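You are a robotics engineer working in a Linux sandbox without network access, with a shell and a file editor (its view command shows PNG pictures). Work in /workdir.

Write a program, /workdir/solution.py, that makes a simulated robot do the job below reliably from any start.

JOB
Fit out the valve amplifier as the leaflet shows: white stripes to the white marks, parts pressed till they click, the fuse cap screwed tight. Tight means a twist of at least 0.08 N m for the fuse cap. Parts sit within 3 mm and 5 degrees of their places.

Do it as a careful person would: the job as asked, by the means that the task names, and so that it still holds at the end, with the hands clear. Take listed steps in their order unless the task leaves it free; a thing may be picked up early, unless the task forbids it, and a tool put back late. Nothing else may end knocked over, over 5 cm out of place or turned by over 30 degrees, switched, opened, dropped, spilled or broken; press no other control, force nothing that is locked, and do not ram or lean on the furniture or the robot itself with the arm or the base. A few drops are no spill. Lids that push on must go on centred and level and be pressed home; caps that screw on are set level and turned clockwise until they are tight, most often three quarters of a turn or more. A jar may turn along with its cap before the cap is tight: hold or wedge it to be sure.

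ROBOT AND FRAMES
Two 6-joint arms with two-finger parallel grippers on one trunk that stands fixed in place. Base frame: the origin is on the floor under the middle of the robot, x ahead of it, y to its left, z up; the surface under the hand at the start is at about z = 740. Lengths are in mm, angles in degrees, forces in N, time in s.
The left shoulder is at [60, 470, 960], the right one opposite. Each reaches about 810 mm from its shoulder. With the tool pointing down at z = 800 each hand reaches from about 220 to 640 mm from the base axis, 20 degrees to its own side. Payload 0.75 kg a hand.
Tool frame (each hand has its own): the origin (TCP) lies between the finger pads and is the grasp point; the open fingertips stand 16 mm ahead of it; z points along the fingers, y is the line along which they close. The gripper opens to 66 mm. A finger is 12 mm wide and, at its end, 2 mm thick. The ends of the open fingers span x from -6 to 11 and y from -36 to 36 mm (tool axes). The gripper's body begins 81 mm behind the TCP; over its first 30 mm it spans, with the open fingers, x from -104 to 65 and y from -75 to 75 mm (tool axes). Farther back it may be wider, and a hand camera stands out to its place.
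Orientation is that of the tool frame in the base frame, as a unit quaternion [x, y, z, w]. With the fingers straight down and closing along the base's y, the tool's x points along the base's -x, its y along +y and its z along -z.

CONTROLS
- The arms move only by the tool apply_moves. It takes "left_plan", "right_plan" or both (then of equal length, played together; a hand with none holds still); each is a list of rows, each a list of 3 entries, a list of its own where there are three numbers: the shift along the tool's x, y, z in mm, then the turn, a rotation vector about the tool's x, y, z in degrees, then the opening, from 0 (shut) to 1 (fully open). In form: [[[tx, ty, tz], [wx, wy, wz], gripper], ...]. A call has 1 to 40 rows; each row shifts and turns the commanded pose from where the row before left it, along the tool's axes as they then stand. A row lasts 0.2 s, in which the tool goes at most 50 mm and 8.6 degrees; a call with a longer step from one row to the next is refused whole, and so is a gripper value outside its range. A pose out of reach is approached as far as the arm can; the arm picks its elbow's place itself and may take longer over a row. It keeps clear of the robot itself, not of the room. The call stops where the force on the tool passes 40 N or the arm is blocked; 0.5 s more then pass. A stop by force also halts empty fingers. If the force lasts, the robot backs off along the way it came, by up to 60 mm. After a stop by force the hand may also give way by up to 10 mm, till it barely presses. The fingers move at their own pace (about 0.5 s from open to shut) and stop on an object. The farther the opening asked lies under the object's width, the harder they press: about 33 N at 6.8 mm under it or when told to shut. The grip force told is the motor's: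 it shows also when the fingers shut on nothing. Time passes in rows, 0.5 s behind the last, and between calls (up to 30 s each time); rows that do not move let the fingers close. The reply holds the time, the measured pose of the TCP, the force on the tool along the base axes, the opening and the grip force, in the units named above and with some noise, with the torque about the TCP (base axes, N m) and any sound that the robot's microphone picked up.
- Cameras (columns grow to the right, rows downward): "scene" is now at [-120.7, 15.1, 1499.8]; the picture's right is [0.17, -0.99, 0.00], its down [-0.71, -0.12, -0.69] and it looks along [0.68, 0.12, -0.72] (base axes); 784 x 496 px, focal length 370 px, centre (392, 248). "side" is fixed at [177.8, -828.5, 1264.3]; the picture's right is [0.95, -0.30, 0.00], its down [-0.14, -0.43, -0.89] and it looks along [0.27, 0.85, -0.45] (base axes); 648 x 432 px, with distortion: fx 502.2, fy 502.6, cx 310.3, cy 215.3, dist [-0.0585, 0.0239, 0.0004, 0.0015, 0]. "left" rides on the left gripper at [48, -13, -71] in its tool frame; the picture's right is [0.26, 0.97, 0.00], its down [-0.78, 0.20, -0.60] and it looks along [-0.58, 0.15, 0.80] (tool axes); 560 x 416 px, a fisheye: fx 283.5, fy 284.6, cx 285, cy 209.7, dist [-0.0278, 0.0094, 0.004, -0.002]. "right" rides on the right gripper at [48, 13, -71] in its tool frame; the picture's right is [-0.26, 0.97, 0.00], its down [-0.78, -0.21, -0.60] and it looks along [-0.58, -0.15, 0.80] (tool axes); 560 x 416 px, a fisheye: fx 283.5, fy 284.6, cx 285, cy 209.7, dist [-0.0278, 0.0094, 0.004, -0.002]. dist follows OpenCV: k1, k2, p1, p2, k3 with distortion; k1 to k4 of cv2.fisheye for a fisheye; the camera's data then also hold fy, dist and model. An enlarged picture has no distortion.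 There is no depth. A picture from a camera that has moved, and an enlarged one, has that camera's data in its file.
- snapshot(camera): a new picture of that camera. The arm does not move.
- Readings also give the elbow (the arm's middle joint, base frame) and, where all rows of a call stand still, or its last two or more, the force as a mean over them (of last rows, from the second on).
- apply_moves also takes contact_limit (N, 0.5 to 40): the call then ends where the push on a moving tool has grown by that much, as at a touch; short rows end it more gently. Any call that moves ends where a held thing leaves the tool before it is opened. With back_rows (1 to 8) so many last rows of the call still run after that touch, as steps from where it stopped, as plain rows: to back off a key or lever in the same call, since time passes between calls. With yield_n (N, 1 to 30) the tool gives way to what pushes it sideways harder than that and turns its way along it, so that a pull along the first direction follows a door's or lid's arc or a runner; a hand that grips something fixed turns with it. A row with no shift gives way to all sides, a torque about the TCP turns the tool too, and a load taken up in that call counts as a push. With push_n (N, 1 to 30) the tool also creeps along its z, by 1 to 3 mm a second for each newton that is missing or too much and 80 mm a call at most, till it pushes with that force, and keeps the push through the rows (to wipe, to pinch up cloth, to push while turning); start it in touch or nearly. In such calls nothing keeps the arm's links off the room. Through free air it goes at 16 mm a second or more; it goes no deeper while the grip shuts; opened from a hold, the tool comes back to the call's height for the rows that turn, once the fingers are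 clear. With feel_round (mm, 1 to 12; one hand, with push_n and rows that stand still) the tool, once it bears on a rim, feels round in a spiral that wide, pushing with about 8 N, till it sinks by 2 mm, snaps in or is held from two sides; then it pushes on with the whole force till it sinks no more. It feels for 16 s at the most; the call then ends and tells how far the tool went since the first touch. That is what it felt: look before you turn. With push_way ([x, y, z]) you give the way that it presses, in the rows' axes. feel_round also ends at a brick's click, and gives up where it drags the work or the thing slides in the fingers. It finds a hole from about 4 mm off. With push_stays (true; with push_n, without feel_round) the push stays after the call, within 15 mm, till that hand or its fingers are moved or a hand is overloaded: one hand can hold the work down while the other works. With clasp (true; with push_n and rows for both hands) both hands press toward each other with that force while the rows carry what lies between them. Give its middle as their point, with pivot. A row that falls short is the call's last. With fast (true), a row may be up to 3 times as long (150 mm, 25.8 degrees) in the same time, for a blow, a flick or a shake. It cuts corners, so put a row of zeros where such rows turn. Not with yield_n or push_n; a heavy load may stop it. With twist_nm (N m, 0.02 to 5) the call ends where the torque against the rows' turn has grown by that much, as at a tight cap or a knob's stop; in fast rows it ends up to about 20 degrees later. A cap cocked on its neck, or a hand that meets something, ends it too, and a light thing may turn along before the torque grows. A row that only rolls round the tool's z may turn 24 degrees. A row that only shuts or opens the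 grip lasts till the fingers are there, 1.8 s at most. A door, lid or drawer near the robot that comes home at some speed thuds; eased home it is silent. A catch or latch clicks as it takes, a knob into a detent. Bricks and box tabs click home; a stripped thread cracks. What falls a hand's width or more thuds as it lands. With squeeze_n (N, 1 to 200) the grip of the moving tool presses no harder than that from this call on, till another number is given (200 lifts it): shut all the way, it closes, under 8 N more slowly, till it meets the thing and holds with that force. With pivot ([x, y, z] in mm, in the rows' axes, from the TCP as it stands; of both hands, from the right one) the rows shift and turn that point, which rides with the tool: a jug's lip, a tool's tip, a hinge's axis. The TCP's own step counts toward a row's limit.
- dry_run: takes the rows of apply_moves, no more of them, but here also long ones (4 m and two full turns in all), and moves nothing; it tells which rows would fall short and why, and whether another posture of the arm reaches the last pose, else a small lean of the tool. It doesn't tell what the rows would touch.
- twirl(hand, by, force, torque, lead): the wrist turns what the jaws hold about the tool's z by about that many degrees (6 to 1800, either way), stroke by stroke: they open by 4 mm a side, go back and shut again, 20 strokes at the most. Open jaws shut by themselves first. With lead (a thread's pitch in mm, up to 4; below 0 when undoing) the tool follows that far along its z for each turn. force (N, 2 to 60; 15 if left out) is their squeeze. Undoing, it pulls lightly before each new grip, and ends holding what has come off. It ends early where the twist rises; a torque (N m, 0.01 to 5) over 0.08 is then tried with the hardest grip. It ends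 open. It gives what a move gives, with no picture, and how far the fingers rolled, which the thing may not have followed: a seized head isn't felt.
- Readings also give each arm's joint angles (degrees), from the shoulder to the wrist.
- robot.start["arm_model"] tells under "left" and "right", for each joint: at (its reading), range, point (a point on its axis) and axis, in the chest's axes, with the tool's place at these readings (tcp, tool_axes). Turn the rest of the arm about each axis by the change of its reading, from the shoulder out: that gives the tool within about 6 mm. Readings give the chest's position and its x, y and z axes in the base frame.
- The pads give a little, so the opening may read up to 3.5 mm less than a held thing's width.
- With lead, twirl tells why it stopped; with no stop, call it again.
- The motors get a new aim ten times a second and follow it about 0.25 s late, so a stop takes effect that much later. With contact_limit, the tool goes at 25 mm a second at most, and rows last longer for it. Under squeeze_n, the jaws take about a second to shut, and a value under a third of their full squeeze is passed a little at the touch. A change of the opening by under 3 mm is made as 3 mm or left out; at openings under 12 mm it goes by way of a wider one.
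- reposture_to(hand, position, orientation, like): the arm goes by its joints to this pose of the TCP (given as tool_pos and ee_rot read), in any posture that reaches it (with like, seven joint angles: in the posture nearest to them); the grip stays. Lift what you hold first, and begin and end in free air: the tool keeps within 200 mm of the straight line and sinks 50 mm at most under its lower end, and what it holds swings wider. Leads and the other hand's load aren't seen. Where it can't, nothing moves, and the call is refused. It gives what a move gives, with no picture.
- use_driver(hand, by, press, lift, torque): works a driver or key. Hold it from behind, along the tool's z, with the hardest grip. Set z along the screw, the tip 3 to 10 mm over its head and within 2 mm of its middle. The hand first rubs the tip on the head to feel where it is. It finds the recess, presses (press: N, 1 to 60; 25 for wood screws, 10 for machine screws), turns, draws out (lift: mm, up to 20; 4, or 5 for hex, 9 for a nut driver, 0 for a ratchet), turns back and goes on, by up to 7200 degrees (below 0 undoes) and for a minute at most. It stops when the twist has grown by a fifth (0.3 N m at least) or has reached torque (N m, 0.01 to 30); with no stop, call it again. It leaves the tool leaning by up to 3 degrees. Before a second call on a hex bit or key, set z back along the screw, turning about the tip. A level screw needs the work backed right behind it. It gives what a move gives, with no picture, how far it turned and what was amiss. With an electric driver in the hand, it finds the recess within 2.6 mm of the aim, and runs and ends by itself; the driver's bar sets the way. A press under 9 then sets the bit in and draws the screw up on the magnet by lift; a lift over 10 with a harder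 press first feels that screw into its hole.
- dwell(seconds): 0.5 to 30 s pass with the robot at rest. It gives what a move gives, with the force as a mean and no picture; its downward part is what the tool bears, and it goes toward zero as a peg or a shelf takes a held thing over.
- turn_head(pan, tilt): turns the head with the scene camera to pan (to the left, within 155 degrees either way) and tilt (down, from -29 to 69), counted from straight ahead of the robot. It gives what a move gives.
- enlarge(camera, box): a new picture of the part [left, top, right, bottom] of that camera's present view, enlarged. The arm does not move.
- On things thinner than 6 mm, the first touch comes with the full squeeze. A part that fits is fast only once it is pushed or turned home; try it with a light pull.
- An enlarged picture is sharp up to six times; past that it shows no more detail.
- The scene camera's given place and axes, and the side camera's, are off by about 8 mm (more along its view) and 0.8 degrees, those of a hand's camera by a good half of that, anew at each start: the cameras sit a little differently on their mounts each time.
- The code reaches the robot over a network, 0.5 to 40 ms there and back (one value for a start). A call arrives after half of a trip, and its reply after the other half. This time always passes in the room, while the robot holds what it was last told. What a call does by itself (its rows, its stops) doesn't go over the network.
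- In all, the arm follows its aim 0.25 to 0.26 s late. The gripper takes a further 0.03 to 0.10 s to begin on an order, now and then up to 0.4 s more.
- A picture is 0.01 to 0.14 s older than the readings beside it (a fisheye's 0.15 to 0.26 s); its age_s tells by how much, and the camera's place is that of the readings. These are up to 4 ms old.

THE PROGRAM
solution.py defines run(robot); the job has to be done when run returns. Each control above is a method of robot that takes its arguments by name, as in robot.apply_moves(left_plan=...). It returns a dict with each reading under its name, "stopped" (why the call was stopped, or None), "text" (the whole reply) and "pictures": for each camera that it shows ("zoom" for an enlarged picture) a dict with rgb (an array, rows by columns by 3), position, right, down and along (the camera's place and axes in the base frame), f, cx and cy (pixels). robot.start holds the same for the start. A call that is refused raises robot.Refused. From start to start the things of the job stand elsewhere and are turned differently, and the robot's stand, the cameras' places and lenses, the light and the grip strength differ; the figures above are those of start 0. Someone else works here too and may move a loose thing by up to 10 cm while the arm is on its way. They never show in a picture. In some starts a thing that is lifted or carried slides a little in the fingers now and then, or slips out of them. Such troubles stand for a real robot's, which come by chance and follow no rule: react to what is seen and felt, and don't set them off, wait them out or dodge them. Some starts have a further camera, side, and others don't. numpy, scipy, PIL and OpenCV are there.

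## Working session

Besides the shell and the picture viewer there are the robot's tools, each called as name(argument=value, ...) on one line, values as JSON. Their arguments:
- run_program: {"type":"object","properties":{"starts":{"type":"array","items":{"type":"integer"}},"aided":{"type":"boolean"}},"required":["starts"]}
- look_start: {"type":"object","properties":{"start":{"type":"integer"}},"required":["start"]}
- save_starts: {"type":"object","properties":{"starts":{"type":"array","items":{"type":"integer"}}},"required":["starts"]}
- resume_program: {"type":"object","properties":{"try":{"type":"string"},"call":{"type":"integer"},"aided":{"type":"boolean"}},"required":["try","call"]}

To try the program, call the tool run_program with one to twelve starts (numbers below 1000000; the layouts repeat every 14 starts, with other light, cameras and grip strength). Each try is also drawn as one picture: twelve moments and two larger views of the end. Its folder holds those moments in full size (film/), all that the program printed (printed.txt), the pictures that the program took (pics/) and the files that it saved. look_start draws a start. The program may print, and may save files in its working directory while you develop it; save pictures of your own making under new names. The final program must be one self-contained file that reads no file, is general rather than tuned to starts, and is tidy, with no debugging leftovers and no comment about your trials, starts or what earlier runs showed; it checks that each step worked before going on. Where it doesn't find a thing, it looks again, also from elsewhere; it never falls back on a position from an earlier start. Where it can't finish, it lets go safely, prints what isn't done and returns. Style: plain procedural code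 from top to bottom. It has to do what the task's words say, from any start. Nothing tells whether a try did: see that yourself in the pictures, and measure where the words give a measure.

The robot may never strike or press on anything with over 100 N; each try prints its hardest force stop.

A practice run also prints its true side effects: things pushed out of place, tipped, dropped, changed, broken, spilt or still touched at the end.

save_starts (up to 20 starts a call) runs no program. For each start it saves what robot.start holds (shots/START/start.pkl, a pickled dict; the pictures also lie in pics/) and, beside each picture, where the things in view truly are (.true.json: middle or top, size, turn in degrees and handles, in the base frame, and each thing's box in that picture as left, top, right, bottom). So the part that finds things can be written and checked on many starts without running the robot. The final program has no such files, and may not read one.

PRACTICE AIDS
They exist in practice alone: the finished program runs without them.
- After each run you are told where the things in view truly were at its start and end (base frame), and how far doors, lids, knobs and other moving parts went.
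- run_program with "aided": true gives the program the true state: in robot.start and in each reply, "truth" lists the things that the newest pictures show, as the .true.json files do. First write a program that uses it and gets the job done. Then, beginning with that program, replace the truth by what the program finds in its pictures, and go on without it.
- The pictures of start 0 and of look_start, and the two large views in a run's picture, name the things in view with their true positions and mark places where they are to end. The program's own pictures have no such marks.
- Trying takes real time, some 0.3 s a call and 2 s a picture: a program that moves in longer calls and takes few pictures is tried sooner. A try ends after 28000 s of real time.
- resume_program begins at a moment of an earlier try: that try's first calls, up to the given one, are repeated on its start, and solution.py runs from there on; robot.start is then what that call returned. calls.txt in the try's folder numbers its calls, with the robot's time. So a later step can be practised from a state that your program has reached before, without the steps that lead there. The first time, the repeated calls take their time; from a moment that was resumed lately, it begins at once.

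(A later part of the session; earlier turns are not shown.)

```bash
cd /workdir; cat src/10_geo.py src/15_arm.py src/30_models.py src/32_parts.py src/35_hand.py
```

```text
"""Fit out the valve amplifier with two arms, as its leaflet shows."""
import itertools

import cv2
import numpy as np
from scipy.linalg import expm
from scipy.optimize import least_squares
from scipy.spatial import ConvexHull
from scipy.spatial.transform import Rotation

# ---------------------------------------------------------------------------------------------
# Poses (4 x 4 matrices; millimetres and degrees) and convex solids
# ---------------------------------------------------------------------------------------------
X, Y, Z = np.eye(3)
norm, inv = np.linalg.norm, np.linalg.inv


class Record:
    """A bundle of named values."""

    def __init__(self, **values):
        vars(self).update(values)


def unit(v):
    v = np.asarray(v, float)
    return v / np.maximum(norm(v, axis=-1, keepdims=True), 1e-9)


def wrap(a):
    return (a + 180) % 360 - 180


def sin(a):
    return np.sin(np.radians(a))


def cos(a):
    return np.cos(np.radians(a))


def atan2(y, x):
    return np.degrees(np.arctan2(y, x))


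def acos(value):
    return np.degrees(np.arccos(np.clip(value, -1, 1)))


def angle(a, b):
    return acos(unit(a) @ unit(b))


def shift(x=0., y=0., z=0.):
    return np.array([[1., 0, 0, x], [0, 1, 0, y], [0, 0, 1, z], [0, 0, 0, 1]])


def rx(a):
    c, s = cos(a), sin(a)
    return np.array([[1, 0, 0, 0], [0, c, -s, 0], [0, s, c, 0], [0, 0, 0, 1.]])


def ry(a):
    c, s = cos(a), sin(a)
    return np.array([[c, 0, s, 0], [0, 1, 0, 0], [-s, 0, c, 0], [0, 0, 0, 1.]])


def rz(a):
    c, s = cos(a), sin(a)
    return np.array([[c, -s, 0, 0], [s, c, 0, 0], [0, 0, 1, 0], [0, 0, 0, 1.]])


def frame(position, axes=np.eye(3)):
    T = np.eye(4)
    T[:3, :3], T[:3, 3] = axes, position
    return T


def along(position, z, x_hint):
    """The pose with this z axis whose x axis is nearest to the hint."""
    y = unit(np.cross(z, x_hint))
    return frame(position, np.column_stack([np.cross(y, unit(z)), y, unit(z)]))


def carry(T, points):
    """The points moved by T, or by each of an array of poses."""
    if T.ndim > 2:
        return points @ np.swapaxes(T[..., :3, :3], -1, -2) + T[..., None, :3, 3]
    return np.asarray(points, float) @ T[:3, :3].T + T[:3, 3]


def turn_of(T):
    return np.degrees(Rotation.from_matrix(T[:3, :3]).as_rotvec())


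def turned(rotation_vector, position=(0, 0, 0)):
    return frame(position, Rotation.from_rotvec(np.radians(rotation_vector)).as_matrix())


def heading(v):
    return atan2(v[1], v[0])


def between(A, B, share):
    T = A @ turned(turn_of(inv(A) @ B) * share)
    T[:3, 3] = A[:3, 3] + share * (B[:3, 3] - A[:3, 3])
    return T


def screw(twist):
    v, w = twist[:3], twist[3:]
    return expm(np.array([[0, -w[2], w[1], v[0]], [w[2], 0, -w[0], v[1]], [-w[1], w[0], 0, v[2]], [0, 0, 0, 0]]))


def freedom(T, slide, swing):
    """Twists (rows) that shift along and turn about the axes of T by so much each."""
    rows = [np.r_[T[:3, i] * s, 0, 0, 0] for i, s in enumerate(slide) if s]
    spins = [T[:3, i] * np.radians(s) for i, s in enumerate(swing) if s]
    return np.array(rows + [np.r_[np.cross(T[:3, 3], w), w] for w in spins]).reshape(-1, 6)


def ring_points(radius, z, count=16, centre=(0, 0)):
    a = np.arange(count) * 360 / count
    return np.column_stack([centre[0] + radius * cos(a), centre[1] + radius * sin(a), np.full(count, float(z))])


def hull(points):
    """A convex solid: its corners and its faces' planes (rows n, d with n . x + d <= 0 inside)."""
    points = np.asarray(points, float)
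    planes = np.unique(np.round(ConvexHull(points).equations, 5), axis=0)
    middle = (points.min(0) + points.max(0)) / 2
    return Record(points=points, planes=planes, middle=middle, reach=norm(points - middle, axis=1).max())


def block(xs, ys, zs):
    return hull(list(itertools.product(xs, ys, zs)))


def drum(radius, z0, z1, centre=(0, 0), top_radius=None):
    return hull(np.vstack([ring_points(radius, z0, 16, centre), ring_points(top_radius or radius, z1, 16, centre)]))


def placed(T, solids):
    back = inv(T)
    return [Record(points=carry(T, s.points), planes=s.planes @ back, middle=carry(T, s.middle), reach=s.reach)
            for s in solids]


def depth_outside(solid, points):
    return (points @ solid.planes[:, :3].T + solid.planes[:, 3]).max(-1)


def gap(points, solids):
    """No more than the distance from the solids to the nearest of the points (of each set of them)."""
    return np.min([depth_outside(solid, points).min(-1) for solid in solids], 0)


def skin(solid, step):
    """Points all over a solid's surface, about a step apart."""
    low, high = solid.points.min(0), solid.points.max(0)
    grid = np.array(list(itertools.product(*[np.linspace(a, b, int((b - a) / step) + 2) for a, b in zip(low, high)])))
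    depth = depth_outside(solid, grid)
    return np.vstack([solid.points, grid[(depth < 0.1) & (depth > -0.6 * step)]])


def hidden(points, eye, solids, grow=-0.4):
    """Which of the points the solids (grown by so much) hide from the eye."""
    covered = np.zeros(len(points), bool)
    if not len(points):
        return covered
    middle = points.mean(0)
    extent, way = norm(points - middle, axis=1).max(), eye - middle
    for solid in solids:
        nearest = middle + way * np.clip((solid.middle - middle) @ way / (way @ way), 0, 1)
        if norm(solid.middle - nearest) > solid.reach + extent + 1:
            continue
        at_point = points @ solid.planes[:, :3].T + solid.planes[:, 3] - grow
        at_eye = solid.planes[:, :3] @ eye + solid.planes[:, 3] - grow
        slope = at_eye - at_point
        cross = -at_point / np.where(np.abs(slope) < 1e-9, 1e-9, slope)
        enter = np.where(slope < 0, cross, 0).max(1)
        leave = np.where(slope >= 0, cross, 1).min(1)
        covered |= np.maximum(enter, 0) < np.minimum(leave, 1)
    return covered


# ---------------------------------------------------------------------------------------------
# The arms: waist, shoulder, elbow, forearm roll, wrist pitch, wrist roll
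# ---------------------------------------------------------------------------------------------
HANDS = ("left", "right")
OTHER = {"left": "right", "right": "left"}
SIDE = {"left": -1, "right": 1}
SHOULDER = {"left": np.array([60., 470, 960]), "right": np.array([60., -470, 960])}
UPPER_ARM, ELBOW_OFFSET, FOREARM, WRIST = 305.85, 11.23, 300., 199.7
LOWEST = np.array([-175., -104, 2, -175, 4, -175])
HIGHEST = np.array([175., 70, 178, 175, 126, 175])
STIFFNESS = np.array([0.75, 4.6, 4.0, 0.17, 0.65, 0.18])     # N m a degree
OPENING = 66.
DOWN = ry(180)
arms = {hand: Record(offsets=np.zeros(7)) for hand in HANDS}


def links(hand, q):
    """The frames of the six joints (each turns about its z, y, y, x, y, x) and of the tool."""
    s = SIDE[hand]
    waist = shift(*SHOULDER[hand]) @ rz(s * q[0])
    upper = waist @ ry(q[1] + ELBOW_OFFSET)
    fore = upper @ shift(z=UPPER_ARM) @ ry(q[2] - ELBOW_OFFSET - 90)
    rolled = fore @ shift(FOREARM) @ rx(s * q[3])
    pitched = rolled @ ry(q[4])
    last = pitched @ rx(s * q[5])
    return [waist, upper, fore, rolled, pitched, last, last @ shift(WRIST) @ ry(90)]


def forward(hand, q):
    return links(hand, q)[-1]


def posture(hand, T, slack=4.):
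    """The joint angles that reach T (or each of an array of poses); NaN where they would come
    within the slack (millimetres, degrees) of the arm's limits."""
    wrist = T[..., :3, 3] - WRIST * T[..., :3, 2] - SHOULDER[hand]
    far, waist = norm(wrist, axis=-1), atan2(wrist[..., 1], wrist[..., 0])
    bend = acos((far ** 2 - UPPER_ARM ** 2 - FOREARM ** 2) / (2 * UPPER_ARM * FOREARM))
    rise = 90 - acos(wrist[..., 2] / far) + atan2(FOREARM * sin(bend), UPPER_ARM + FOREARM * cos(bend))
    ahead = np.stack([cos(waist) * cos(bend - rise), sin(waist) * cos(bend - rise), -sin(bend - rise)], -1)
    left = np.stack([-sin(waist), cos(waist), 0 * waist], -1)
    M = np.stack([ahead, left, np.cross(ahead, left)], -2) @ T[..., :3, :3]
    q = np.stack([SIDE[hand] * waist, 90 - rise - ELBOW_OFFSET, bend + ELBOW_OFFSET,
                  SIDE[hand] * atan2(M[..., 1, 2], -M[..., 2, 2]), acos(M[..., 0, 2]),
                  SIDE[hand] * atan2(M[..., 0, 1], -M[..., 0, 0])], -1)
    motors, margins = q - arms[hand].offsets[:6], slack * np.array([1, 0.3, 1, 1, 1, 1])
    good = (far < UPPER_ARM + FOREARM - slack) & ((motors > LOWEST + margins) & (motors < HIGHEST - margins)).all(-1)
    return np.where(good[..., None], q, np.nan)


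def strain(q):
    """How awkward a posture is: 0 when easy, infinite when out of reach."""
    beyond = (np.maximum(q - [90, 60, 150, 100, 108, 150], 0) / [30, 10, 10, 40, 10, 15]
              + np.maximum([-90, -70, 46, -100, 30, -150] - q, 0) / [30, 10, 16, 40, 12, 15])
    return np.nan_to_num((beyond ** 2).sum(-1), nan=np.inf)


def jacobian(hand, q, point=(0, 0, 0)):
    """Rows, one a joint: how a point of the tool moves (metres a radian) and how the tool turns."""
    frames = links(hand, q)
    axes = np.array([F[:3, i] for F, i in zip(frames, (2, 1, 1, 0, 1, 0))])
    axes[[0, 3, 5]] *= SIDE[hand]
    levers = carry(frames[-1], point) - np.array([F[:3, 3] for F in frames[:6]])
    return np.hstack([np.cross(axes, levers) / 1000, axes])


def shoulder_load(hand, q):
    """The torque (N m) of the arm's weight about the shoulder."""
    frames = links(hand, q)
    return sum(weight * carry(inv(frames[0]), frames[i][:3, 3])[0] for i, weight in ((2, 7.9), (4, 7.5), (6, 3))) / 1000


def lead(hand, q, way):
    """How far the motors' aims have to be ahead for the joints to move in these ways (+1, -1)."""
    load = shoulder_load(hand, q)
    sag = jacobian(hand, q, (-17, 0, -100))[:, 2] * [0, 0, 1.25, 5, 2, 16] - [0, 0.16 * load, 0, 0, 0, 0]
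    return sag + way * np.array([0.13, 0.17 + 0.085 * load, 0.35, 0.16, 0.17, 0.13])

# ---------------------------------------------------------------------------------------------
# The chassis. Its frame: the middle of the red deck, x to the right and y to the back as the
# leaflet shows it, z up.
# ---------------------------------------------------------------------------------------------
TABLE, MAT, LYING, DECK = 740., 748., 760., 788.
LARGE_PINS = np.array([(0, -6.5), (8, 0), (-8, 0), (0, 9.5)])
SMALL_PINS = 0.7 * LARGE_PINS
SOCKETS = [(-105, -18, 14, 12.7, SMALL_PINS), (105, -18, 14, 12.7, SMALL_PINS), (-40, -12, 17, 17, LARGE_PINS),
           (40, -12, 17, 17, LARGE_PINS), (-30, 60, 17, 17, LARGE_PINS)]     # x, y, radius, height, holes
CLAMPS = [(25, 62), (73, 62)]
SHAFTS = [(-75, -70), (0, -70), (75, -70)]
FUSE_HOLDER = (118, 62)
TRANSFORMER = (-105, 52)
LETTERS = [(-46.9, [-87.35, -5.6, 0.15, 4.5, 7.05, 12.45, 15.1, 58.2, 62.55, 69.75, 76.25, 83.5, 89.5],
            [(-87, -84), (-72, -70), (-66, -64), (-12, -9), (15, 19), (56, 66), (70, 79), (89, 94)],
            [(-87, -84), (-72, -70), (-66, -64), (-12, -9), (-6, -2), (15, 19), (70, 79), (83, 94)]),
           (41.7, [106.75, 112.5, 116.85, 125.8], [(106, 111), (125, 130)], [(113, 116), (125, 130)])]
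CHASSIS_SOLIDS = ([block((-140, 140), (-98, 98), (-48, 0)), block((-130, -80), (22, 82), (0, 40)),
                   block((-123, -87), (30, 74), (40, 51)), drum(9, 0, 20, FUSE_HOLDER)]
                  + [block((s * 140, s * 152), (-100, 100), (-48, 4)) for s in (-1, 1)]
                  + [drum(r, 0, h, (x, y)) for x, y, r, h, _ in SOCKETS]
                  + [drum(3.2, 0, 16, c) for c in SHAFTS] + [drum(19, 0, 12, c) for c in CLAMPS])


def deck_edges():
    rows = []
    for x, y, radius, height, holes in SOCKETS:
        rows.append(round_edge((x, y, height), radius, -1))
        rows += [round_edge((x + a, y + b, height), 1.6 + radius / 20, 1, weight=0.6) for a, b in holes[:3]]
    marks = [(x, y - 22, 1.3) for x, y, *_ in SOCKETS] + [(x, y - 22, 0.85) for x, y in SHAFTS]
    for x, y, half in marks:
        for s in (-1, 1):
            rows.append(line_edge((x + s * half, y - 3, 0), (x + s * half, y + 3, 0), -s * X, 1.5, 1.5))
            rows.append(line_edge((x - 0.4, y + s * 3.6, 0), (x + 0.4, y + s * 3.6, 0), -s * Y, 1.5, 0.4))
    for y, stems, tops, bottoms in LETTERS:
        rows += [line_edge((x + s * 0.72, y - 1.5, 0), (x + s * 0.72, y + 2.5, 0), -s * X, 0.5, 2)
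                 for x in stems for s in (-1, 1)]
        rows += [line_edge((a, y + s * 3.35, 0), (b, y + s * 3.35, 0), -s * Y, 1, 2)
                 for s, spans in ((1, tops), (-1, bottoms)) for a, b in spans]
    rows += [round_edge((x, y, 12), radius, weight=0.6) for x, y in CLAMPS for radius in (16.1, 18.9)]
    rows += [round_edge((x, y, 16), 2.2, weight=0.5) for x, y in SHAFTS]
    for s in (-1, 1):
        rows.append(line_edge((-138, s * 97.8, -0.2), (138, s * 97.8, -0.2), weight=0.5, step=5))
        rows.append(line_edge((s * 139.9, -95, 0), (s * 139.9, 95, 0), -s * X, 0.4, 5))
        rows.append(line_edge((-105 + s * 25.1, 24, 0), (-105 + s * 25.1, 80, 0), s * X, 0.7))
        rows.append(line_edge((-128, 52 + s * 30.1, 0), (-82, 52 + s * 30.1, 0), s * Y, 0.7))
    return np.vstack(rows)


DECK_EDGES = deck_edges()


def chassis_outline(eye):
    rows = [DECK_EDGES, round_edge((*FUSE_HOLDER, 20), 8.9, weight=0.6, step=2),
            round_edge((*FUSE_HOLDER, 0), 9.05, 1, step=2), flank_edges(eye, FUSE_HOLDER, (9, 1), (9, 19), 1, step=2)]
    rows += [flank_edges(eye, (x, y), (r, 3), (r, h), -1, 0.6) for x, y, r, h, _ in SOCKETS[2:]]
    rows = np.vstack(rows)
    return rows[~hidden(rows[:, :3], eye, CHASSIS_SOLIDS[:-2])]



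# ---------------------------------------------------------------------------------------------
# The parts. A part's frame: the middle of its foot, z up its axis, its white stripe towards -y.
# ---------------------------------------------------------------------------------------------
def end_edge(eye, radius, z, upward, outside, rim=1., crease=0., step=2.5):
    """The edge of a drum's upper (1) or lower (-1) end: where it is the outline, and where a crease."""
    rows = round_edge((0, 0, z), radius, step=step)
    near = (rows[:, :2] * (eye - rows[:, :3])[:, :2]).sum(1) > 0
    face_seen = (eye[2] - z) * upward > 0
    outline = near != face_seen
    rows[outline, 6:9] = outside * (Z * upward + (unit(rows[outline, :3] * [1, 1, 0]) if face_seen else 0))
    rows[:, 9] = np.where(outline, rim, crease * face_seen)
    return rows[rows[:, 9] > 0]


def drum_edges(eye, radius, z0, z1, outside=0, weight=1., creases=(0, 0), bevel=0.):
    return [flank_edges(eye, (0, 0), (radius, z0 + 1), (radius, z1 - 1), outside, weight, 2.5),
            end_edge(eye, radius - bevel, z0, -1, outside, weight, creases[0]),
            end_edge(eye, radius - bevel, z1, 1, outside, weight, creases[1])]


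def band_edges(eye, radius, z0, z1, step=2.5):
    rows = np.vstack([round_edge((0, 0, z), radius, 0, upward, 1.5, step) for z, upward in ((z0, 1), (z1, -1))])
    return rows[(unit(rows[:, :2]) * unit(eye - rows[:, :3])[:, :2]).sum(1) > 0.25]


def valve_outline(kind, eye):
    (radius, _), (_, neck), *glass = kind.profile
    rows = drum_edges(eye, radius, 0, neck, int(kind.colour == "dark"), 1.5, bevel=0.4)
    rows += [flank_edges(eye, (0, 0), a, b, 0, 0.8, 2.5) for a, b in zip(glass, glass[1:])]
    rows.append(end_edge(eye, *glass[-1], 1, 0, 0.5))
    rows += [round_edge((0, 0, z), kind.mica[0], weight=0.3, step=2.5) for z in kind.mica[1:]]
    return rows


def capacitor_outline(kind, eye):
    return drum_edges(eye, kind.radius, 0, kind.height, bevel=0.8) + [band_edges(eye, kind.radius, 8, 11)]


def screen_outline(kind, eye):
    return drum_edges(eye, kind.radius, 0, kind.height, creases=(1, 1))


def knob_outline(kind, eye):
    return [*drum_edges(eye, kind.radius - 0.3, 0, kind.height, int(kind.colour == "dark")),
            end_edge(eye, kind.radius - 0.8, kind.height, 1, 0, 0, 0.7)]


def fuse_outline(kind, eye):
    return [flank_edges(eye, (0, 0), (2.8, 8), (2.8, 24.5), -1, 1, 1.5),
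            flank_edges(eye, (0, 0), (3, 25), (3, 32), 0, 1, 1.5), band_edges(eye, 3, 7, 25, 1),
            end_edge(eye, 3, 32, 1, 0, 1, 1, 1), end_edge(eye, 3, 0, -1, 0, 1, 1, 1)]


def cover_outline(kind, eye):
    half, middle, rows = np.array([29, 35, kind.height / 2]), Z * kind.height / 2, []
    for axis, a, b in ((0, 1, 2), (1, 2, 0), (2, 0, 1)):
        for sa, sb in itertools.product((-1, 1), repeat=2):
            u, v, w = np.eye(3)[a] * sa, np.eye(3)[b] * sb, np.eye(3)[axis]
            corner = middle + half * (u + v)
            faces = [n for n in (u, v) if (eye - corner) @ n > 0]
            if faces:
                outward = faces[0] * (half @ np.abs(faces[0])) - half * (u + v)
                rows.append(line_edge(corner - w * (half - 2), corner + w * (half - 2),
                                      -outward * (len(faces) == 1), 1 if len(faces) == 1 else 0.4))
    return rows


def part_kind(name, profile, colour, edges, paint, pins=0, mica=None):
    """profile: the radius at rising heights; paint: rows of colour, height from, height to, half width."""
    radius, height = max(r for r, _ in profile), profile[-1][1]
    kind = Record(name=name, profile=profile, colour=colour, paint=paint, pins=pins, mica=mica,
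                  radius=radius, height=height)
    kind.outline = lambda eye: np.vstack(edges(kind, eye))
    kind.solids = [hull(np.vstack([ring_points(r, z, 12) for r, z in profile]))]
    kind.solids += [drum(0.72 * profile[0][0], -pins, 0)] if pins else []
    return kind


def drum_kind(name, radius, height, colour, edges, more_paint=()):
    return part_kind(name, [(radius, 0), (radius, height)], colour, edges,
                     [(colour, 3, height - 3, 0.7 * radius), *more_paint])


LARGE = part_kind("large valve", [(15, 0), (15, 22), (13.4, 23), (21, 62), (19.7, 72.5), (13.3, 84), (12.6, 93),
                                  (8, 98.5), (4, 100)], "dark", valve_outline,
                  [("dark", 3, 19, 10), ("glass", 38, 72, 4)], 14, (11, 33.3, 78.3))
BROWN = part_kind("brown-based valve", [(15, 0), (15, 22), (14.4, 23), (14.4, 69), (11.6, 76), (6, 79.5)], "rust",
                  valve_outline, [("rust", 3, 19, 10), ("glass", 37, 61, 4)], 14, (11, 34, 62.8))
SMALL = part_kind("small valve", [(10.4, 0), (10.4, 16), (10.2, 17), (10.2, 47.5), (8.7, 53), (4, 56)], "dark",
                  valve_outline, [("dark", 2, 14, 7), ("glass", 29, 42, 3)], 10, (7.8, 27.5, 44))
CAPACITOR = drum_kind("capacitor", 15, 60, "blue", capacitor_outline)
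SCREEN = drum_kind("screen", 18, 76, "grey", screen_outline, [("shaded", 12, 64, 9)])
GREY_KNOB = drum_kind("grey knob", 12.5, 18, "grey", knob_outline, [("mark", 18, 18, 1)])
BLACK_KNOB = drum_kind("black knob", 17, 18, "dark", knob_outline, [("mark", 18, 18, 1)])
CAP = drum_kind("fuse cap", 13, 25, "yellow", knob_outline)
FUSE = part_kind("fuse", [(3, 0), (3, 32)], "grey", fuse_outline, [("grey", 13, 23, 1)])
COVER = drum_kind("transformer cover", 29, 56, "dark", cover_outline)
COVER.solids = [block((-29, 29), (-35, 35), (0, 56))]
for _kind in (LARGE, BROWN, SMALL, CAPACITOR, SCREEN, GREY_KNOB, BLACK_KNOB, CAP, FUSE, COVER):
    _kind.points = np.vstack([skin(solid, 12) for solid in _kind.solids])
LONG, KNOBS = [LARGE, BROWN, SMALL, SCREEN, CAPACITOR], [BLACK_KNOB, GREY_KNOB]
SEARCH_ORDER = [COVER, CAPACITOR, CAP, BLACK_KNOB, BROWN, LARGE, SCREEN, SMALL, GREY_KNOB, FUSE]

STANDS = [(90.5, y, 18.2, 12.6, 16) for y in (-80, 0, 80)] + [(-4.2, y, 13.2, 8.7, 12) for y in (-70, 70)]
FUSE_STAND = [(-4.2, 85, 8.2, 4.4, 10)]     # x, y, outer and inner radius, height
RIM = 4
TRAY_SOLIDS = [block((-160, 160), (-140, 140), (-8, 0))] + [
    solid for s in (-1, 1) for solid in (block((s * 154, s * 160), (-140, 140), (0, RIM)),
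                                         block((-160, 160), (s * 134, s * 140), (0, RIM)))]


def tray_edges(stands):
    """In the frame of the middle of a tray's mat, with x along its longer sides."""
    rows = [round_edge((x, y, height), radius, outside, weight=2) for x, y, outer, inner, height in stands
            for radius, outside in ((outer, -1), (inner, 1))]
    for s, (inset, brighter) in itertools.product((-1, 1), ((0, -1), (6, 1))):
        x, y = s * (160 - inset), s * (140 - inset)
        rows += [line_edge((x, -130, RIM), (x, 130, RIM), s * brighter * X, step=8),
                 line_edge((-150, y, RIM), (150, y, RIM), s * brighter * Y, step=8)]
    return np.vstack(rows)


# ---------------------------------------------------------------------------------------------
# The hand, in the tool frame
# ---------------------------------------------------------------------------------------------
MOUNT = {"left": turned([-31.14, -23.95, 72.41], [48, -12.7, -71]),
         "right": turned([-25.69, -33.34, 100.74], [48, 12.7, -71])}
FINGER = np.array([(16.5, -1, 9, 0, 1.5), (0, -6.8, 12.5, 1.5, 7), (-26, -16, 18, 4, 17.5),
                   (-42, -22, 25, 4, 26), (-72, -26, 26, 3, 26)])           # z, x from, x to, y from, y to
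PAD = np.array([3.5, 0, 8])
PALM = {hand: [block((-24, 24), (-75, 75), (-96, -72)), block((-28, 25), (-21, 21), (-135, -96)),
               block((-108, -28), (-23, 23), (-138, -96)), drum(35, -200, -135),
               block((40, 66), (SIDE[hand] * 13 - 13, SIDE[hand] * 13 + 13), (-90, -64))] for hand in HANDS}
FINGER_SOLIDS = {s: hull([(x, s * y, row[0]) for row in FINGER for x in row[1:3] for y in row[3:]]) for s in (-1, 1)}


def finger_solids(width):
    return [placed(shift(y=s * width / 2), [solid])[0] for s, solid in FINGER_SOLIDS.items()]


def finger_edges(width):
    """The fingers' outlines as the hand's own camera sees them."""
    rows = []
    for s in (-1, 1):
        edges = [((9.45, 1.5, 14), (14.6, 11, -10), (0, 1, 1), 1)]
        if width > 18:
            edges += [((-1.9, 0.16, 14), (-15.85, 3.9, -26), (-1, -0.3, 0), 1),
                      ((-1, 0.25, 16.1), (7, -0.45, 17.2), (0, -1, 1), 2)]
        for a, b, bright, weight in edges:
            a, b = (np.array([a, b]) + [0, width / 2, 0]) * [1, s, 1]
            rows.append(line_edge(a, b, np.multiply(bright, [1, s, 1]), weight, 1.5))
    return np.vstack(rows)
```

```bash
cd /workdir; cat src/55_room.py src/60_plan.py
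```

```text
# ---------------------------------------------------------------------------------------------
# Keeping clear. What is on the table is a map of heights, also kept grown by several margins.
# ---------------------------------------------------------------------------------------------
MAP_CORNER, MAP_SIZE = np.array([100, -700]), np.array([850, 1450])
MARGINS = (0, 1, 2, 3, 5, 8, 12, 20)
PALM_POINTS = {hand: np.vstack([skin(hull(s.points + 5 * np.sign(s.points - s.middle)), 20) for s in PALM[hand]])
               for hand in HANDS}
FINGER_POINTS = np.array([(x, y, z) for z in (16.5, 13, 9, 4, -2, -9, -17, -26, -36, -48, -60)
                          for sizes in [[np.interp(-z, -FINGER[:, 0], column) for column in FINGER.T]]
                          for x in np.linspace(*sizes[1:3], 3) for y in sizes[3:]])
HOME = {hand: posture(hand, shift(270, -SIDE[hand] * 500, 1030) @ rz(SIDE[hand] * 10) @ DOWN) for hand in HANDS}


def chassis_solids():
    return placed(world.chassis, CHASSIS_SOLIDS + [solid for part in world.fitted for solid in solids_of(part)])


def map_room(*left_out):
    """Draw the maps of heights anew, without some loose parts."""
    top = np.full(MAP_SIZE, TABLE, np.float32)
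    loose = [solid for part in world.loose if part not in left_out for solid in solids_of(part)]
    for solid in chassis_solids() + world.tray_solids + world.backdrop + loose:
        low, high = (np.clip(corner[:2] - MAP_CORNER + extra, 0, MAP_SIZE).astype(int)
                     for corner, extra in ((solid.points.min(0), 0), (solid.points.max(0), 2)))
        x, y = (np.arange(low[i], high[i]) + MAP_CORNER[i] for i in (0, 1))
        a, b, c, d = solid.planes.T
        c = np.where(np.abs(c) < 1e-6, 1e-6, c)
        levels = -(x[:, None, None] * a + y[:, None] * b + d) / c
        above, below = levels[..., c > 0].min(-1), levels[..., c < 0].max(-1)
        patch = top[low[0]:high[0], low[1]:high[1]]
        patch[:] = np.maximum(patch, np.where(above >= below, above, 0))
    world.heights = [top]
    for margin in range(1, MARGINS[-1] + 1):
        top = cv2.dilate(top, disc(1) if margin % 2 else np.ones((3, 3), np.uint8)) + np.float32(0.4)
        world.heights += [top] if margin in MARGINS else []


def clearance(points):
    """For each set of points, the widest margin that it keeps, or minus how deep it sinks in."""
    cells = np.clip(np.round(points[..., :2] - MAP_CORNER).astype(int), 0, MAP_SIZE - 1)
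    cells, z = cells[..., 0] * MAP_SIZE[1] + cells[..., 1], points[..., 2]
    room = np.minimum((z - world.heights[0].ravel()[cells]).min(-1), 0)
    for margin, heights in zip(MARGINS[1:], world.heights[1:]):
        free = room >= 0
        room[free] = np.where((z[free] > heights.ravel()[cells[free]]).all(-1), margin, room[free])
    return room


def crowding(room):
    """The cost of so small a clearance."""
    return np.interp(room, [-12, -4, 0, 1, 2, 3, 5, 8], [60, 16, 5, 3, 1.8, 1, 0.3, 0])


def hand_points(hand, width):
    finger = FINGER_POINTS + [0, width / 2, 0]
    return np.vstack([finger, finger * [1, -1, 1], PALM_POINTS[hand]])


def arm_points(hand, q, width, load=None):
    """Points of the hand, of what it holds and round the forearm."""
    frames = links(hand, q)
    held = [carry(frames[-1] @ load.pose, load.kind.points)] if load else []
    return np.vstack([carry(frames[-1], hand_points(hand, width)), *held, carry(frames[2] @ ry(90), FOREARM_POINTS)])


FOREARM_POINTS = np.vstack([ring_points(42, z, 8) for z in range(0, 340, 30)])


def arm_solids(hand, q, width, load=None):
    T = forward(hand, q)
    return hand_solids(hand, T, width) + forearm_solids(hand, q) + (placed(T, solids_of(load)) if load else [])


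def way_is_free(hand, corners, width, load, others):
    """Whether the arm keeps clear of the table's things, the trunk and some other solids along the way."""
    path = np.vstack([corners[0], paced(hand, corners, 20, 5)])
    points = np.array([arm_points(hand, q, width, load) for q in path])
    travelled = np.r_[0, np.cumsum(norm(np.diff(points[:, :len(FINGER_POINTS)], axis=0), axis=2).max(1))]
    away = np.array([travelled, travelled[-1] - travelled])
    for kept, wanted in ((clearance(points), 20), (gap(points[:, ::2], others), 35)):
        if (kept < np.minimum((kept[[0, -1], None] + 0.1 * away - 4).min(0), wanted)).any():
            return False
    ahead = points[:, :-len(FOREARM_POINTS), 0].min(1)
    return ahead.min() > min(60, ahead[0] - 5, ahead[-1] - 5)


def raised(hand, q, height):
    """The posture with the tool so much higher, and nearer to the shoulder if need be."""
    T = shift(z=height) @ forward(hand, q)
    inward = unit((SHOULDER[hand] - T[:3, 3]) * [1, 1, 0])
    found = posture(hand, np.array([shift(*inward * d) @ T for d in range(0, 100, 10)]))
    return next((p for p in found if np.abs(p - q).max() < 70), q)


def travel(hand, goal, rest=1):
    """Take the arm to a posture by a free way."""
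    start, arm, other = joints(hand), arms[hand], arms[OTHER[hand]]
    others = arm_solids(OTHER[hand], joints(OTHER[hand]), other.width, other.load)
    ways = [[raised(hand, start, a), raised(hand, goal, b)] for a, b in
            ((0, 0), (50, 0), (0, 50), (60, 60), (120, 50), (50, 120), (130, 130), (200, 200))]
    ways += [[raised(hand, start, a), HOME[hand], raised(hand, goal, a)] for a in (0, 70, 150)]
    chance = np.random.default_rng(0)
    for height in np.tile([0, 70, 140], 25):
        via = (start + goal) / 2 + chance.normal(size=6) * [25, 20, 20, 35, 20, 50]
        via = np.clip(via, LOWEST + [9, 9, 30, 9, 14, 9], HIGHEST - 9)
        ways.append([raised(hand, start, height), via, raised(hand, goal, height)])
    for way in ways:
        if way_is_free(hand, [start, *way, goal], arm.width, arm.load, others):
            return follow({hand: paced(hand, [start, *way, goal])}, rest)
    raise Trouble("there is no free way for the arm")


def park(*hands):
    for hand in hands:
        if np.abs(joints(hand) - HOME[hand]).max() > 5:
            travel(hand, HOME[hand])


def withdraw(hand, height=40):
    """Take the hand straight up, or else back, as far as it reaches."""
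    T = tool(hand)
    for goal in (shift(z=height) @ T, shift(z=height / 2) @ T @ shift(z=-height / 2), T @ shift(z=-height)):
        if np.abs(posture(hand, goal, 1) - joints(hand)).max() < 50:
            return straight(hand, goal, 10, 0)


# ---------------------------------------------------------------------------------------------
# Choosing grasps. A grasp is the tool's pose in a part's frame, with the pads on the part's axis
# at some height, tilted from "straight down the axis" about the line along which they close.
# ---------------------------------------------------------------------------------------------
# For each kind: the height of the grasp that fits it, those that leave room for that grasp, and others.
GRIPS = {LARGE: (62, (36, 30, 11), (44, 53, 62)), BROWN: (57, (32, 27, 11), (41, 50, 60)),
         SMALL: (45, (18, 13, 8), (25, 33, 42)), CAPACITOR: (47, (20, 13), (28, 37, 46)),
         SCREEN: (62, (38, 33, 43), (22, 54)), GREY_KNOB: (12.5,), BLACK_KNOB: (12.5,), CAP: (15,), COVER: (40,),
         FUSE: (31,)}
SPINS = {COVER: (0, 180), **{kind: range(0, 360, 30) for kind in (CAPACITOR, SCREEN, CAP, FUSE)}}


def width_at(kind, height):
    return 2 * np.interp(height, *np.array(kind.profile).T[::-1])


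def grasps(heights, tilts, turns, depths=(8,)):
    """Rows of height, tilt, turn and depth (of the part's axis along the tool's z), and their poses."""
    poses = (np.array([shift(z=h) for h in heights])[:, None, None, None]
             @ np.array([rz(turn) for turn in turns])[:, None]
             @ np.array([ry(tilt) @ DOWN for tilt in tilts])[:, None, None]
             @ np.array([shift(-PAD[0], 0, -depth) for depth in depths]))
    return np.array(list(itertools.product(heights, tilts, turns, depths)), float), poses.reshape(-1, 4, 4)


def pose_costs(hand, poses, width, ways):
    """The cost of working at each of the tool's poses, which it comes to and leaves by the ways (shifts)."""
    q = posture(hand, poses)
    cost = strain(q)
    for way in ways:
        far = posture(hand, way(poses), 2)
        cost[~(np.abs(far - q).max(-1) < 60)] = np.inf
    able = np.isfinite(cost)
    if able.any():
        cost[able] += crowding(clearance(carry(poses[able], hand_points(hand, width))))
    return cost


def best_pose(hand, poses, extra, width, ways):
    """The index and the cost of the cheapest of the poses, each of which costs so much extra."""
    least = extra + strain(posture(hand, poses))
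    order, best = np.argsort(least)[:(least < 40).sum()], (0, np.inf)
    for first in range(0, len(order), 400):
        batch = order[first:first + 400]
        if least[batch[0]] >= best[1]:
            break
        cost = extra[batch] + pose_costs(hand, poses[batch], width, ways)
        best = min(best, (batch[cost.argmin()], cost.min()), key=lambda pair: pair[1])
    return best


def lifted(height):
    return lambda poses: shift(z=height) @ poses


def backed(distance):
    return lambda poses: poses @ shift(z=-distance)


def seat_costs(hand, job, holds):
    """The cost of fitting a job's part with each of the grasps."""
    width = width_at(job.kind, GRIPS[job.kind][0]) + 7
    tilt = atan2(holds[:, 2, 0], -holds[:, 2, 2])
    cost = pose_costs(hand, world.chassis @ job.pose @ holds, width, [lifted(job.rims[0] + 25)])
    return cost + (tilt / 18) ** 2 + np.maximum(tilt, 0) / 10 + np.where(np.abs(tilt) > 56, np.inf, 0)


def seat_grasps(hand, job):
    """The grasps with which a hand can fit a job's part, and their costs, cheapest first."""
    _, holds = grasps([GRIPS[job.kind][0]], range(-48, 49, 6), (90, 270) if job.kind is COVER else range(0, 360, 15))
    cost = seat_costs(hand, job, holds)
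    order = np.argsort(cost)[:(cost < 15).sum()]
    return holds[order], cost[order]


def spun(kind, holds):
    """For each grasp, all that are as good as it on a part that looks the same when turned."""
    return np.array([rz(spin) for spin in SPINS.get(kind, [0])]) @ holds[:, None]


def cheapest(options):
    return min((option for option in options if option.cost < 40), key=lambda option: option.cost, default=None)


def pick_options(hand, part, holds, extra, width, aside=0, **more):
    """The best of the grasps (which cost so much extra and lie so far aside) with the fingers opened more and less."""
    poses, options = part.pose @ holds, []
    extra = extra + np.nan_to_num(np.abs(posture(hand, poses) - joints(hand)).max(-1)) / 250
    for room in (12, 7) if len(holds) else ():
        opening = min(width + room, OPENING)
        tight = np.interp(room / 2 - np.abs(aside), (-2.5, 0.5, 3.5, 6), (7, 2.5, 0.7, 0))
        i, cost = best_pose(hand, poses, extra + tight, opening, [backed(25), lifted(30)])
        options.append(Record(hand=hand, part=part, hold=holds[i], cost=cost, opening=opening, width=width, **more))
    return options


def leaning(kind, holds, cost):
    """The grasps, and for the cover, which tips into line as the fingers shut, those that lean sideways."""
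    leans = np.array([0, -6, 6, -12, 12] if kind is COVER else [0])
    tips = np.array([shift(*PAD) @ rx(lean) @ shift(*-PAD) for lean in leans])
    return (holds[:, None] @ tips).reshape(-1, 4, 4), (cost[:, None] + np.abs(leans) / 3).ravel()


def picks_to_fit(hand, part, seats):
    """Picks of a standing part with the grasps (and their costs) by which the hand can fit it."""
    holds, cost = spun(part.kind, seats[0][:80]), seats[1][:80]
    holds, cost = leaning(part.kind, holds.reshape(-1, 4, 4), np.repeat(cost, holds.shape[1]))
    return pick_options(hand, part, holds, cost, width_at(part.kind, GRIPS[part.kind][0]), fits=True)


def picks_to_move(hand, part):
    """Picks of any part that is only to be set down elsewhere."""
    if part.kind in LONG:
        return picks_across(hand, part, 0)
    height = GRIPS[part.kind][0]
    rows, holds = grasps([height], range(-48, 49, 6), (90, 270) if part.kind is COVER else range(0, 360, 15))
    holds, cost = leaning(part.kind, holds, ((rows[:, 1] + 24) / 18) ** 2)
    return pick_options(hand, part, holds, cost, width_at(part.kind, height), fits=False)


def picks_across(hand, part, again=7):
    """Picks of a long part across its body; again: the cost of one that leaves the other hand no room at its top."""
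    up, lying = heading(part.pose[2, :3]), part.stance == "lying"
    tilts = [s * tilt for tilt in range(40, 141, 10) for s in (-1, 1)]
    turns = [up + side + flip for side in range(-51, 52, 3) for flip in (0, 180)] if lying else range(0, 360, 20)
    asides = np.array([0, -3, 3, -6, 6] if lying else [0])
    nudges = np.array([rz(up) @ shift(y=aside) @ rz(-up) for aside in asides])
    _, low, high = GRIPS[part.kind]
    options = []
    for rank, height in enumerate(low + high):
        rows, holds = grasps([height], tilts, turns, (6, 10, 13))
        poses = part.pose @ holds
        tilt, slope = np.abs(rows[:, 1]), 90 - acos(np.abs(poses[:, 2, 1]))
        passable = (height in low) & (tilt > 75) & ((tilt < 105) | (part.kind is not SCREEN))
        extra = (((tilt - 95) / 35) ** 2 + (slope / 22) ** 2 + np.interp(rows[:, 3], (6, 10, 13), (0, 0.4, 2))
                 + again * ~passable + 0.3 * rank)
        able = (poses[:, 2, 2] < -0.3) & np.isfinite(strain(posture(hand, poses, 0)))
        options += pick_options(hand, part, (nudges[:, None] @ holds[able]).reshape(-1, 4, 4),
                                np.tile(extra[able], len(asides)), width_at(part.kind, height),
                                np.repeat(asides, able.sum()), fits=False)
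    return options


def best_pick(parts, choose, *left_out):
    """The cheapest way to pick up one of the parts; choose(hand, part) tells the ways there are."""
    options = []
    for part in parts:
        map_room(part, *left_out)
        options += [option for hand in HANDS for option in choose(hand, part)]
    map_room()
    return cheapest(options)


def free_rests(kind, keep_off):
    """Poses in which a part can rest on the table or a mat with room round it."""
    edges = np.vstack([carry(T, TRAY_SOLIDS[0].points) for T in world.trays])[:, 1]
    places = np.array([shift(x, y, floor_under((x, y, 0))) for x in range(290, 640, 25)
                       for y in np.arange(edges.min() + 50, edges.max() - 50, 25)])
    stance = shift(z=kind.radius) @ ry(90) @ shift(z=-kind.height / 2) if kind in LONG else np.eye(4)
    rests = (places[:, None] @ np.array([rz(yaw) @ stance for yaw in range(0, 360, 30)])).reshape(-1, 4, 4)
    ground = carry(rests, kind.points[::2])
    ground[..., 2] = np.repeat(places[:, 2, 3], 12)[:, None] + 10
    free = clearance(ground) >= 20
    for solid in keep_off:
        free[free] = gap(ground[free], [solid]) > 15
    return rests[free]


def best_rest(hand, job, keep_off):
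    """Where the hand had best set its load down: if for a job, where a hand can pick it up and fit it."""
    load = arms[hand].load
    rests = free_rests(load.kind, keep_off)
    extra = norm(rests[:, :2, 3] - tool(hand)[:2, 3], axis=1) / 200
    if load.kind in LONG:
        on_table = rests[:, 2, 3] < TABLE + load.kind.radius + 1
        extra += 4 * on_table + np.maximum(norm(rests[:, :2, 3] - SHOULDER[hand][:2], axis=1) - 500, 0) / 30
        rests = rests @ rz(-heading(load.pose[2, :3]))
    elif job:
        later = np.full(len(rests), np.inf)
        for taker in HANDS:
            holds, costs = seat_grasps(taker, job)
            spare = grasps(GRIPS[job.kind], range(-48, 1, 6), [90])[1]      # to move it once more
            holds, costs = np.vstack([holds, spare]), np.r_[costs, np.full(len(spare), costs.min(initial=50) + 12)]
            for i in np.unique(holds[:, 2, 0].round(2), return_index=True)[1]:
                cost = pose_costs(taker, rests @ holds[i], min(load.width + 12, OPENING), [backed(25), lifted(30)])
                later = np.minimum(later, cost + costs[i])
        extra += np.minimum(later, 25)
    i, cost = best_pose(hand, rests @ inv(load.pose), extra, min(load.width + 12, OPENING), [lifted(30)])
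    if cost > 40:
        raise Trouble(f"there is no place for the {load.kind.name}")
    return rests[i]


ORIENTATIONS = np.array([frame((0, 0, 0), R) for R in Rotation.random(1500, random_state=1).as_matrix()])


def hands_apart(giver, relative, way_in, opening):
    """The least gap between the hands while one comes to a pose in the other's frame and the other backs off."""
    width = arms[giver].width
    taker = hand_points(OTHER[giver], opening)
    coming = np.array([shift(*way_in * d) @ relative for d in (0, 20, 45)])
    staying = np.array([shift(z=d) @ relative for d in (0, 20, 45)])
    return min(gap(carry(coming, taker), hand_solids(giver, np.eye(4), width)).min(),
               gap(carry(staying, taker), hand_solids(giver, np.eye(4), width + 12)).min())


def meeting(giver, relative, way_in, target):
    """The best pose of the giver's tool for a handover after which the other arm goes to a posture."""
    taker, load = OTHER[giver], arms[giver].load
    middle = middle_of(load.kind, load.pose)
    places = np.array([shift(x, y, z) for x in (330, 420) for y in (-60, 40, 140) for z in (1010, 1090)])
    poses = (places[:, None] @ ORIENTATIONS @ shift(*-middle)).reshape(-1, 4, 4)
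    poses = poses[np.isfinite(strain(posture(giver, poses)))]
    cost, close, apart = 0, {}, {}
    for hand, here, off, near in ((giver, poses, poses @ shift(z=-60), joints(giver)),
                                  (taker, poses @ relative, poses @ shift(*way_in * 55) @ relative, target)):
        q, far = close[hand], apart[hand] = posture(hand, here), posture(hand, off)
        cost = cost + strain(q) + strain(far) + np.nan_to_num((np.abs(q - near) + 3 * np.abs(q - far)).max(-1)) / 120
    for i in np.argsort(cost)[:min(25, (cost < 12).sum())]:
        points = {hand: arm_points(hand, close[hand][i], OPENING, arms[hand].load) for hand in HANDS}
        solids = {hand: arm_solids(hand, close[hand][i], OPENING) + placed(poses[i], solids_of(load)) for hand in HANDS}
        if all(clearance(points[hand][None] - 25 * Z)[0] >= 20 and points[hand][:, 0].min() > 60
               and gap(points[hand], forearm_solids(OTHER[hand], close[OTHER[hand]][i])) > 30
               and way_is_free(hand, [apart[hand][i], HOME[hand]], OPENING, None, solids[OTHER[hand]]) for hand in HANDS):
            return poses[i], cost[i]
    return None, np.inf


def plan_handover(giver, job):
    """The best way to pass the held part into a grasp with which the other hand can fit it."""
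    taker, load = OTHER[giver], arms[giver].load
    width = width_at(job.kind, GRIPS[job.kind][0])
    opening, way_in, options = min(width + 14, OPENING), load.pose[:3, 2], []
    for hold, seat_cost in zip(*seat_grasps(taker, job)):
        if options and (len(options) > 7 or seat_cost > cheapest(options).cost - 1):
            break
        variants = [(hands_apart(giver, load.pose @ variant, way_in, opening), variant)
                    for variant in spun(job.kind, hold[None])[0]]
        for room, variant in sorted(variants, key=lambda pair: -pair[0])[:3]:
            if room > 1.5:
                pose, cost = meeting(giver, load.pose @ variant, way_in, posture(taker, world.chassis @ job.pose @ hold))
                if pose is not None:
                    options.append(Record(pose=pose, hold=variant, opening=opening, width=width,
                                          cost=seat_cost + cost + crowding(room)))
    return cheapest(options)
```

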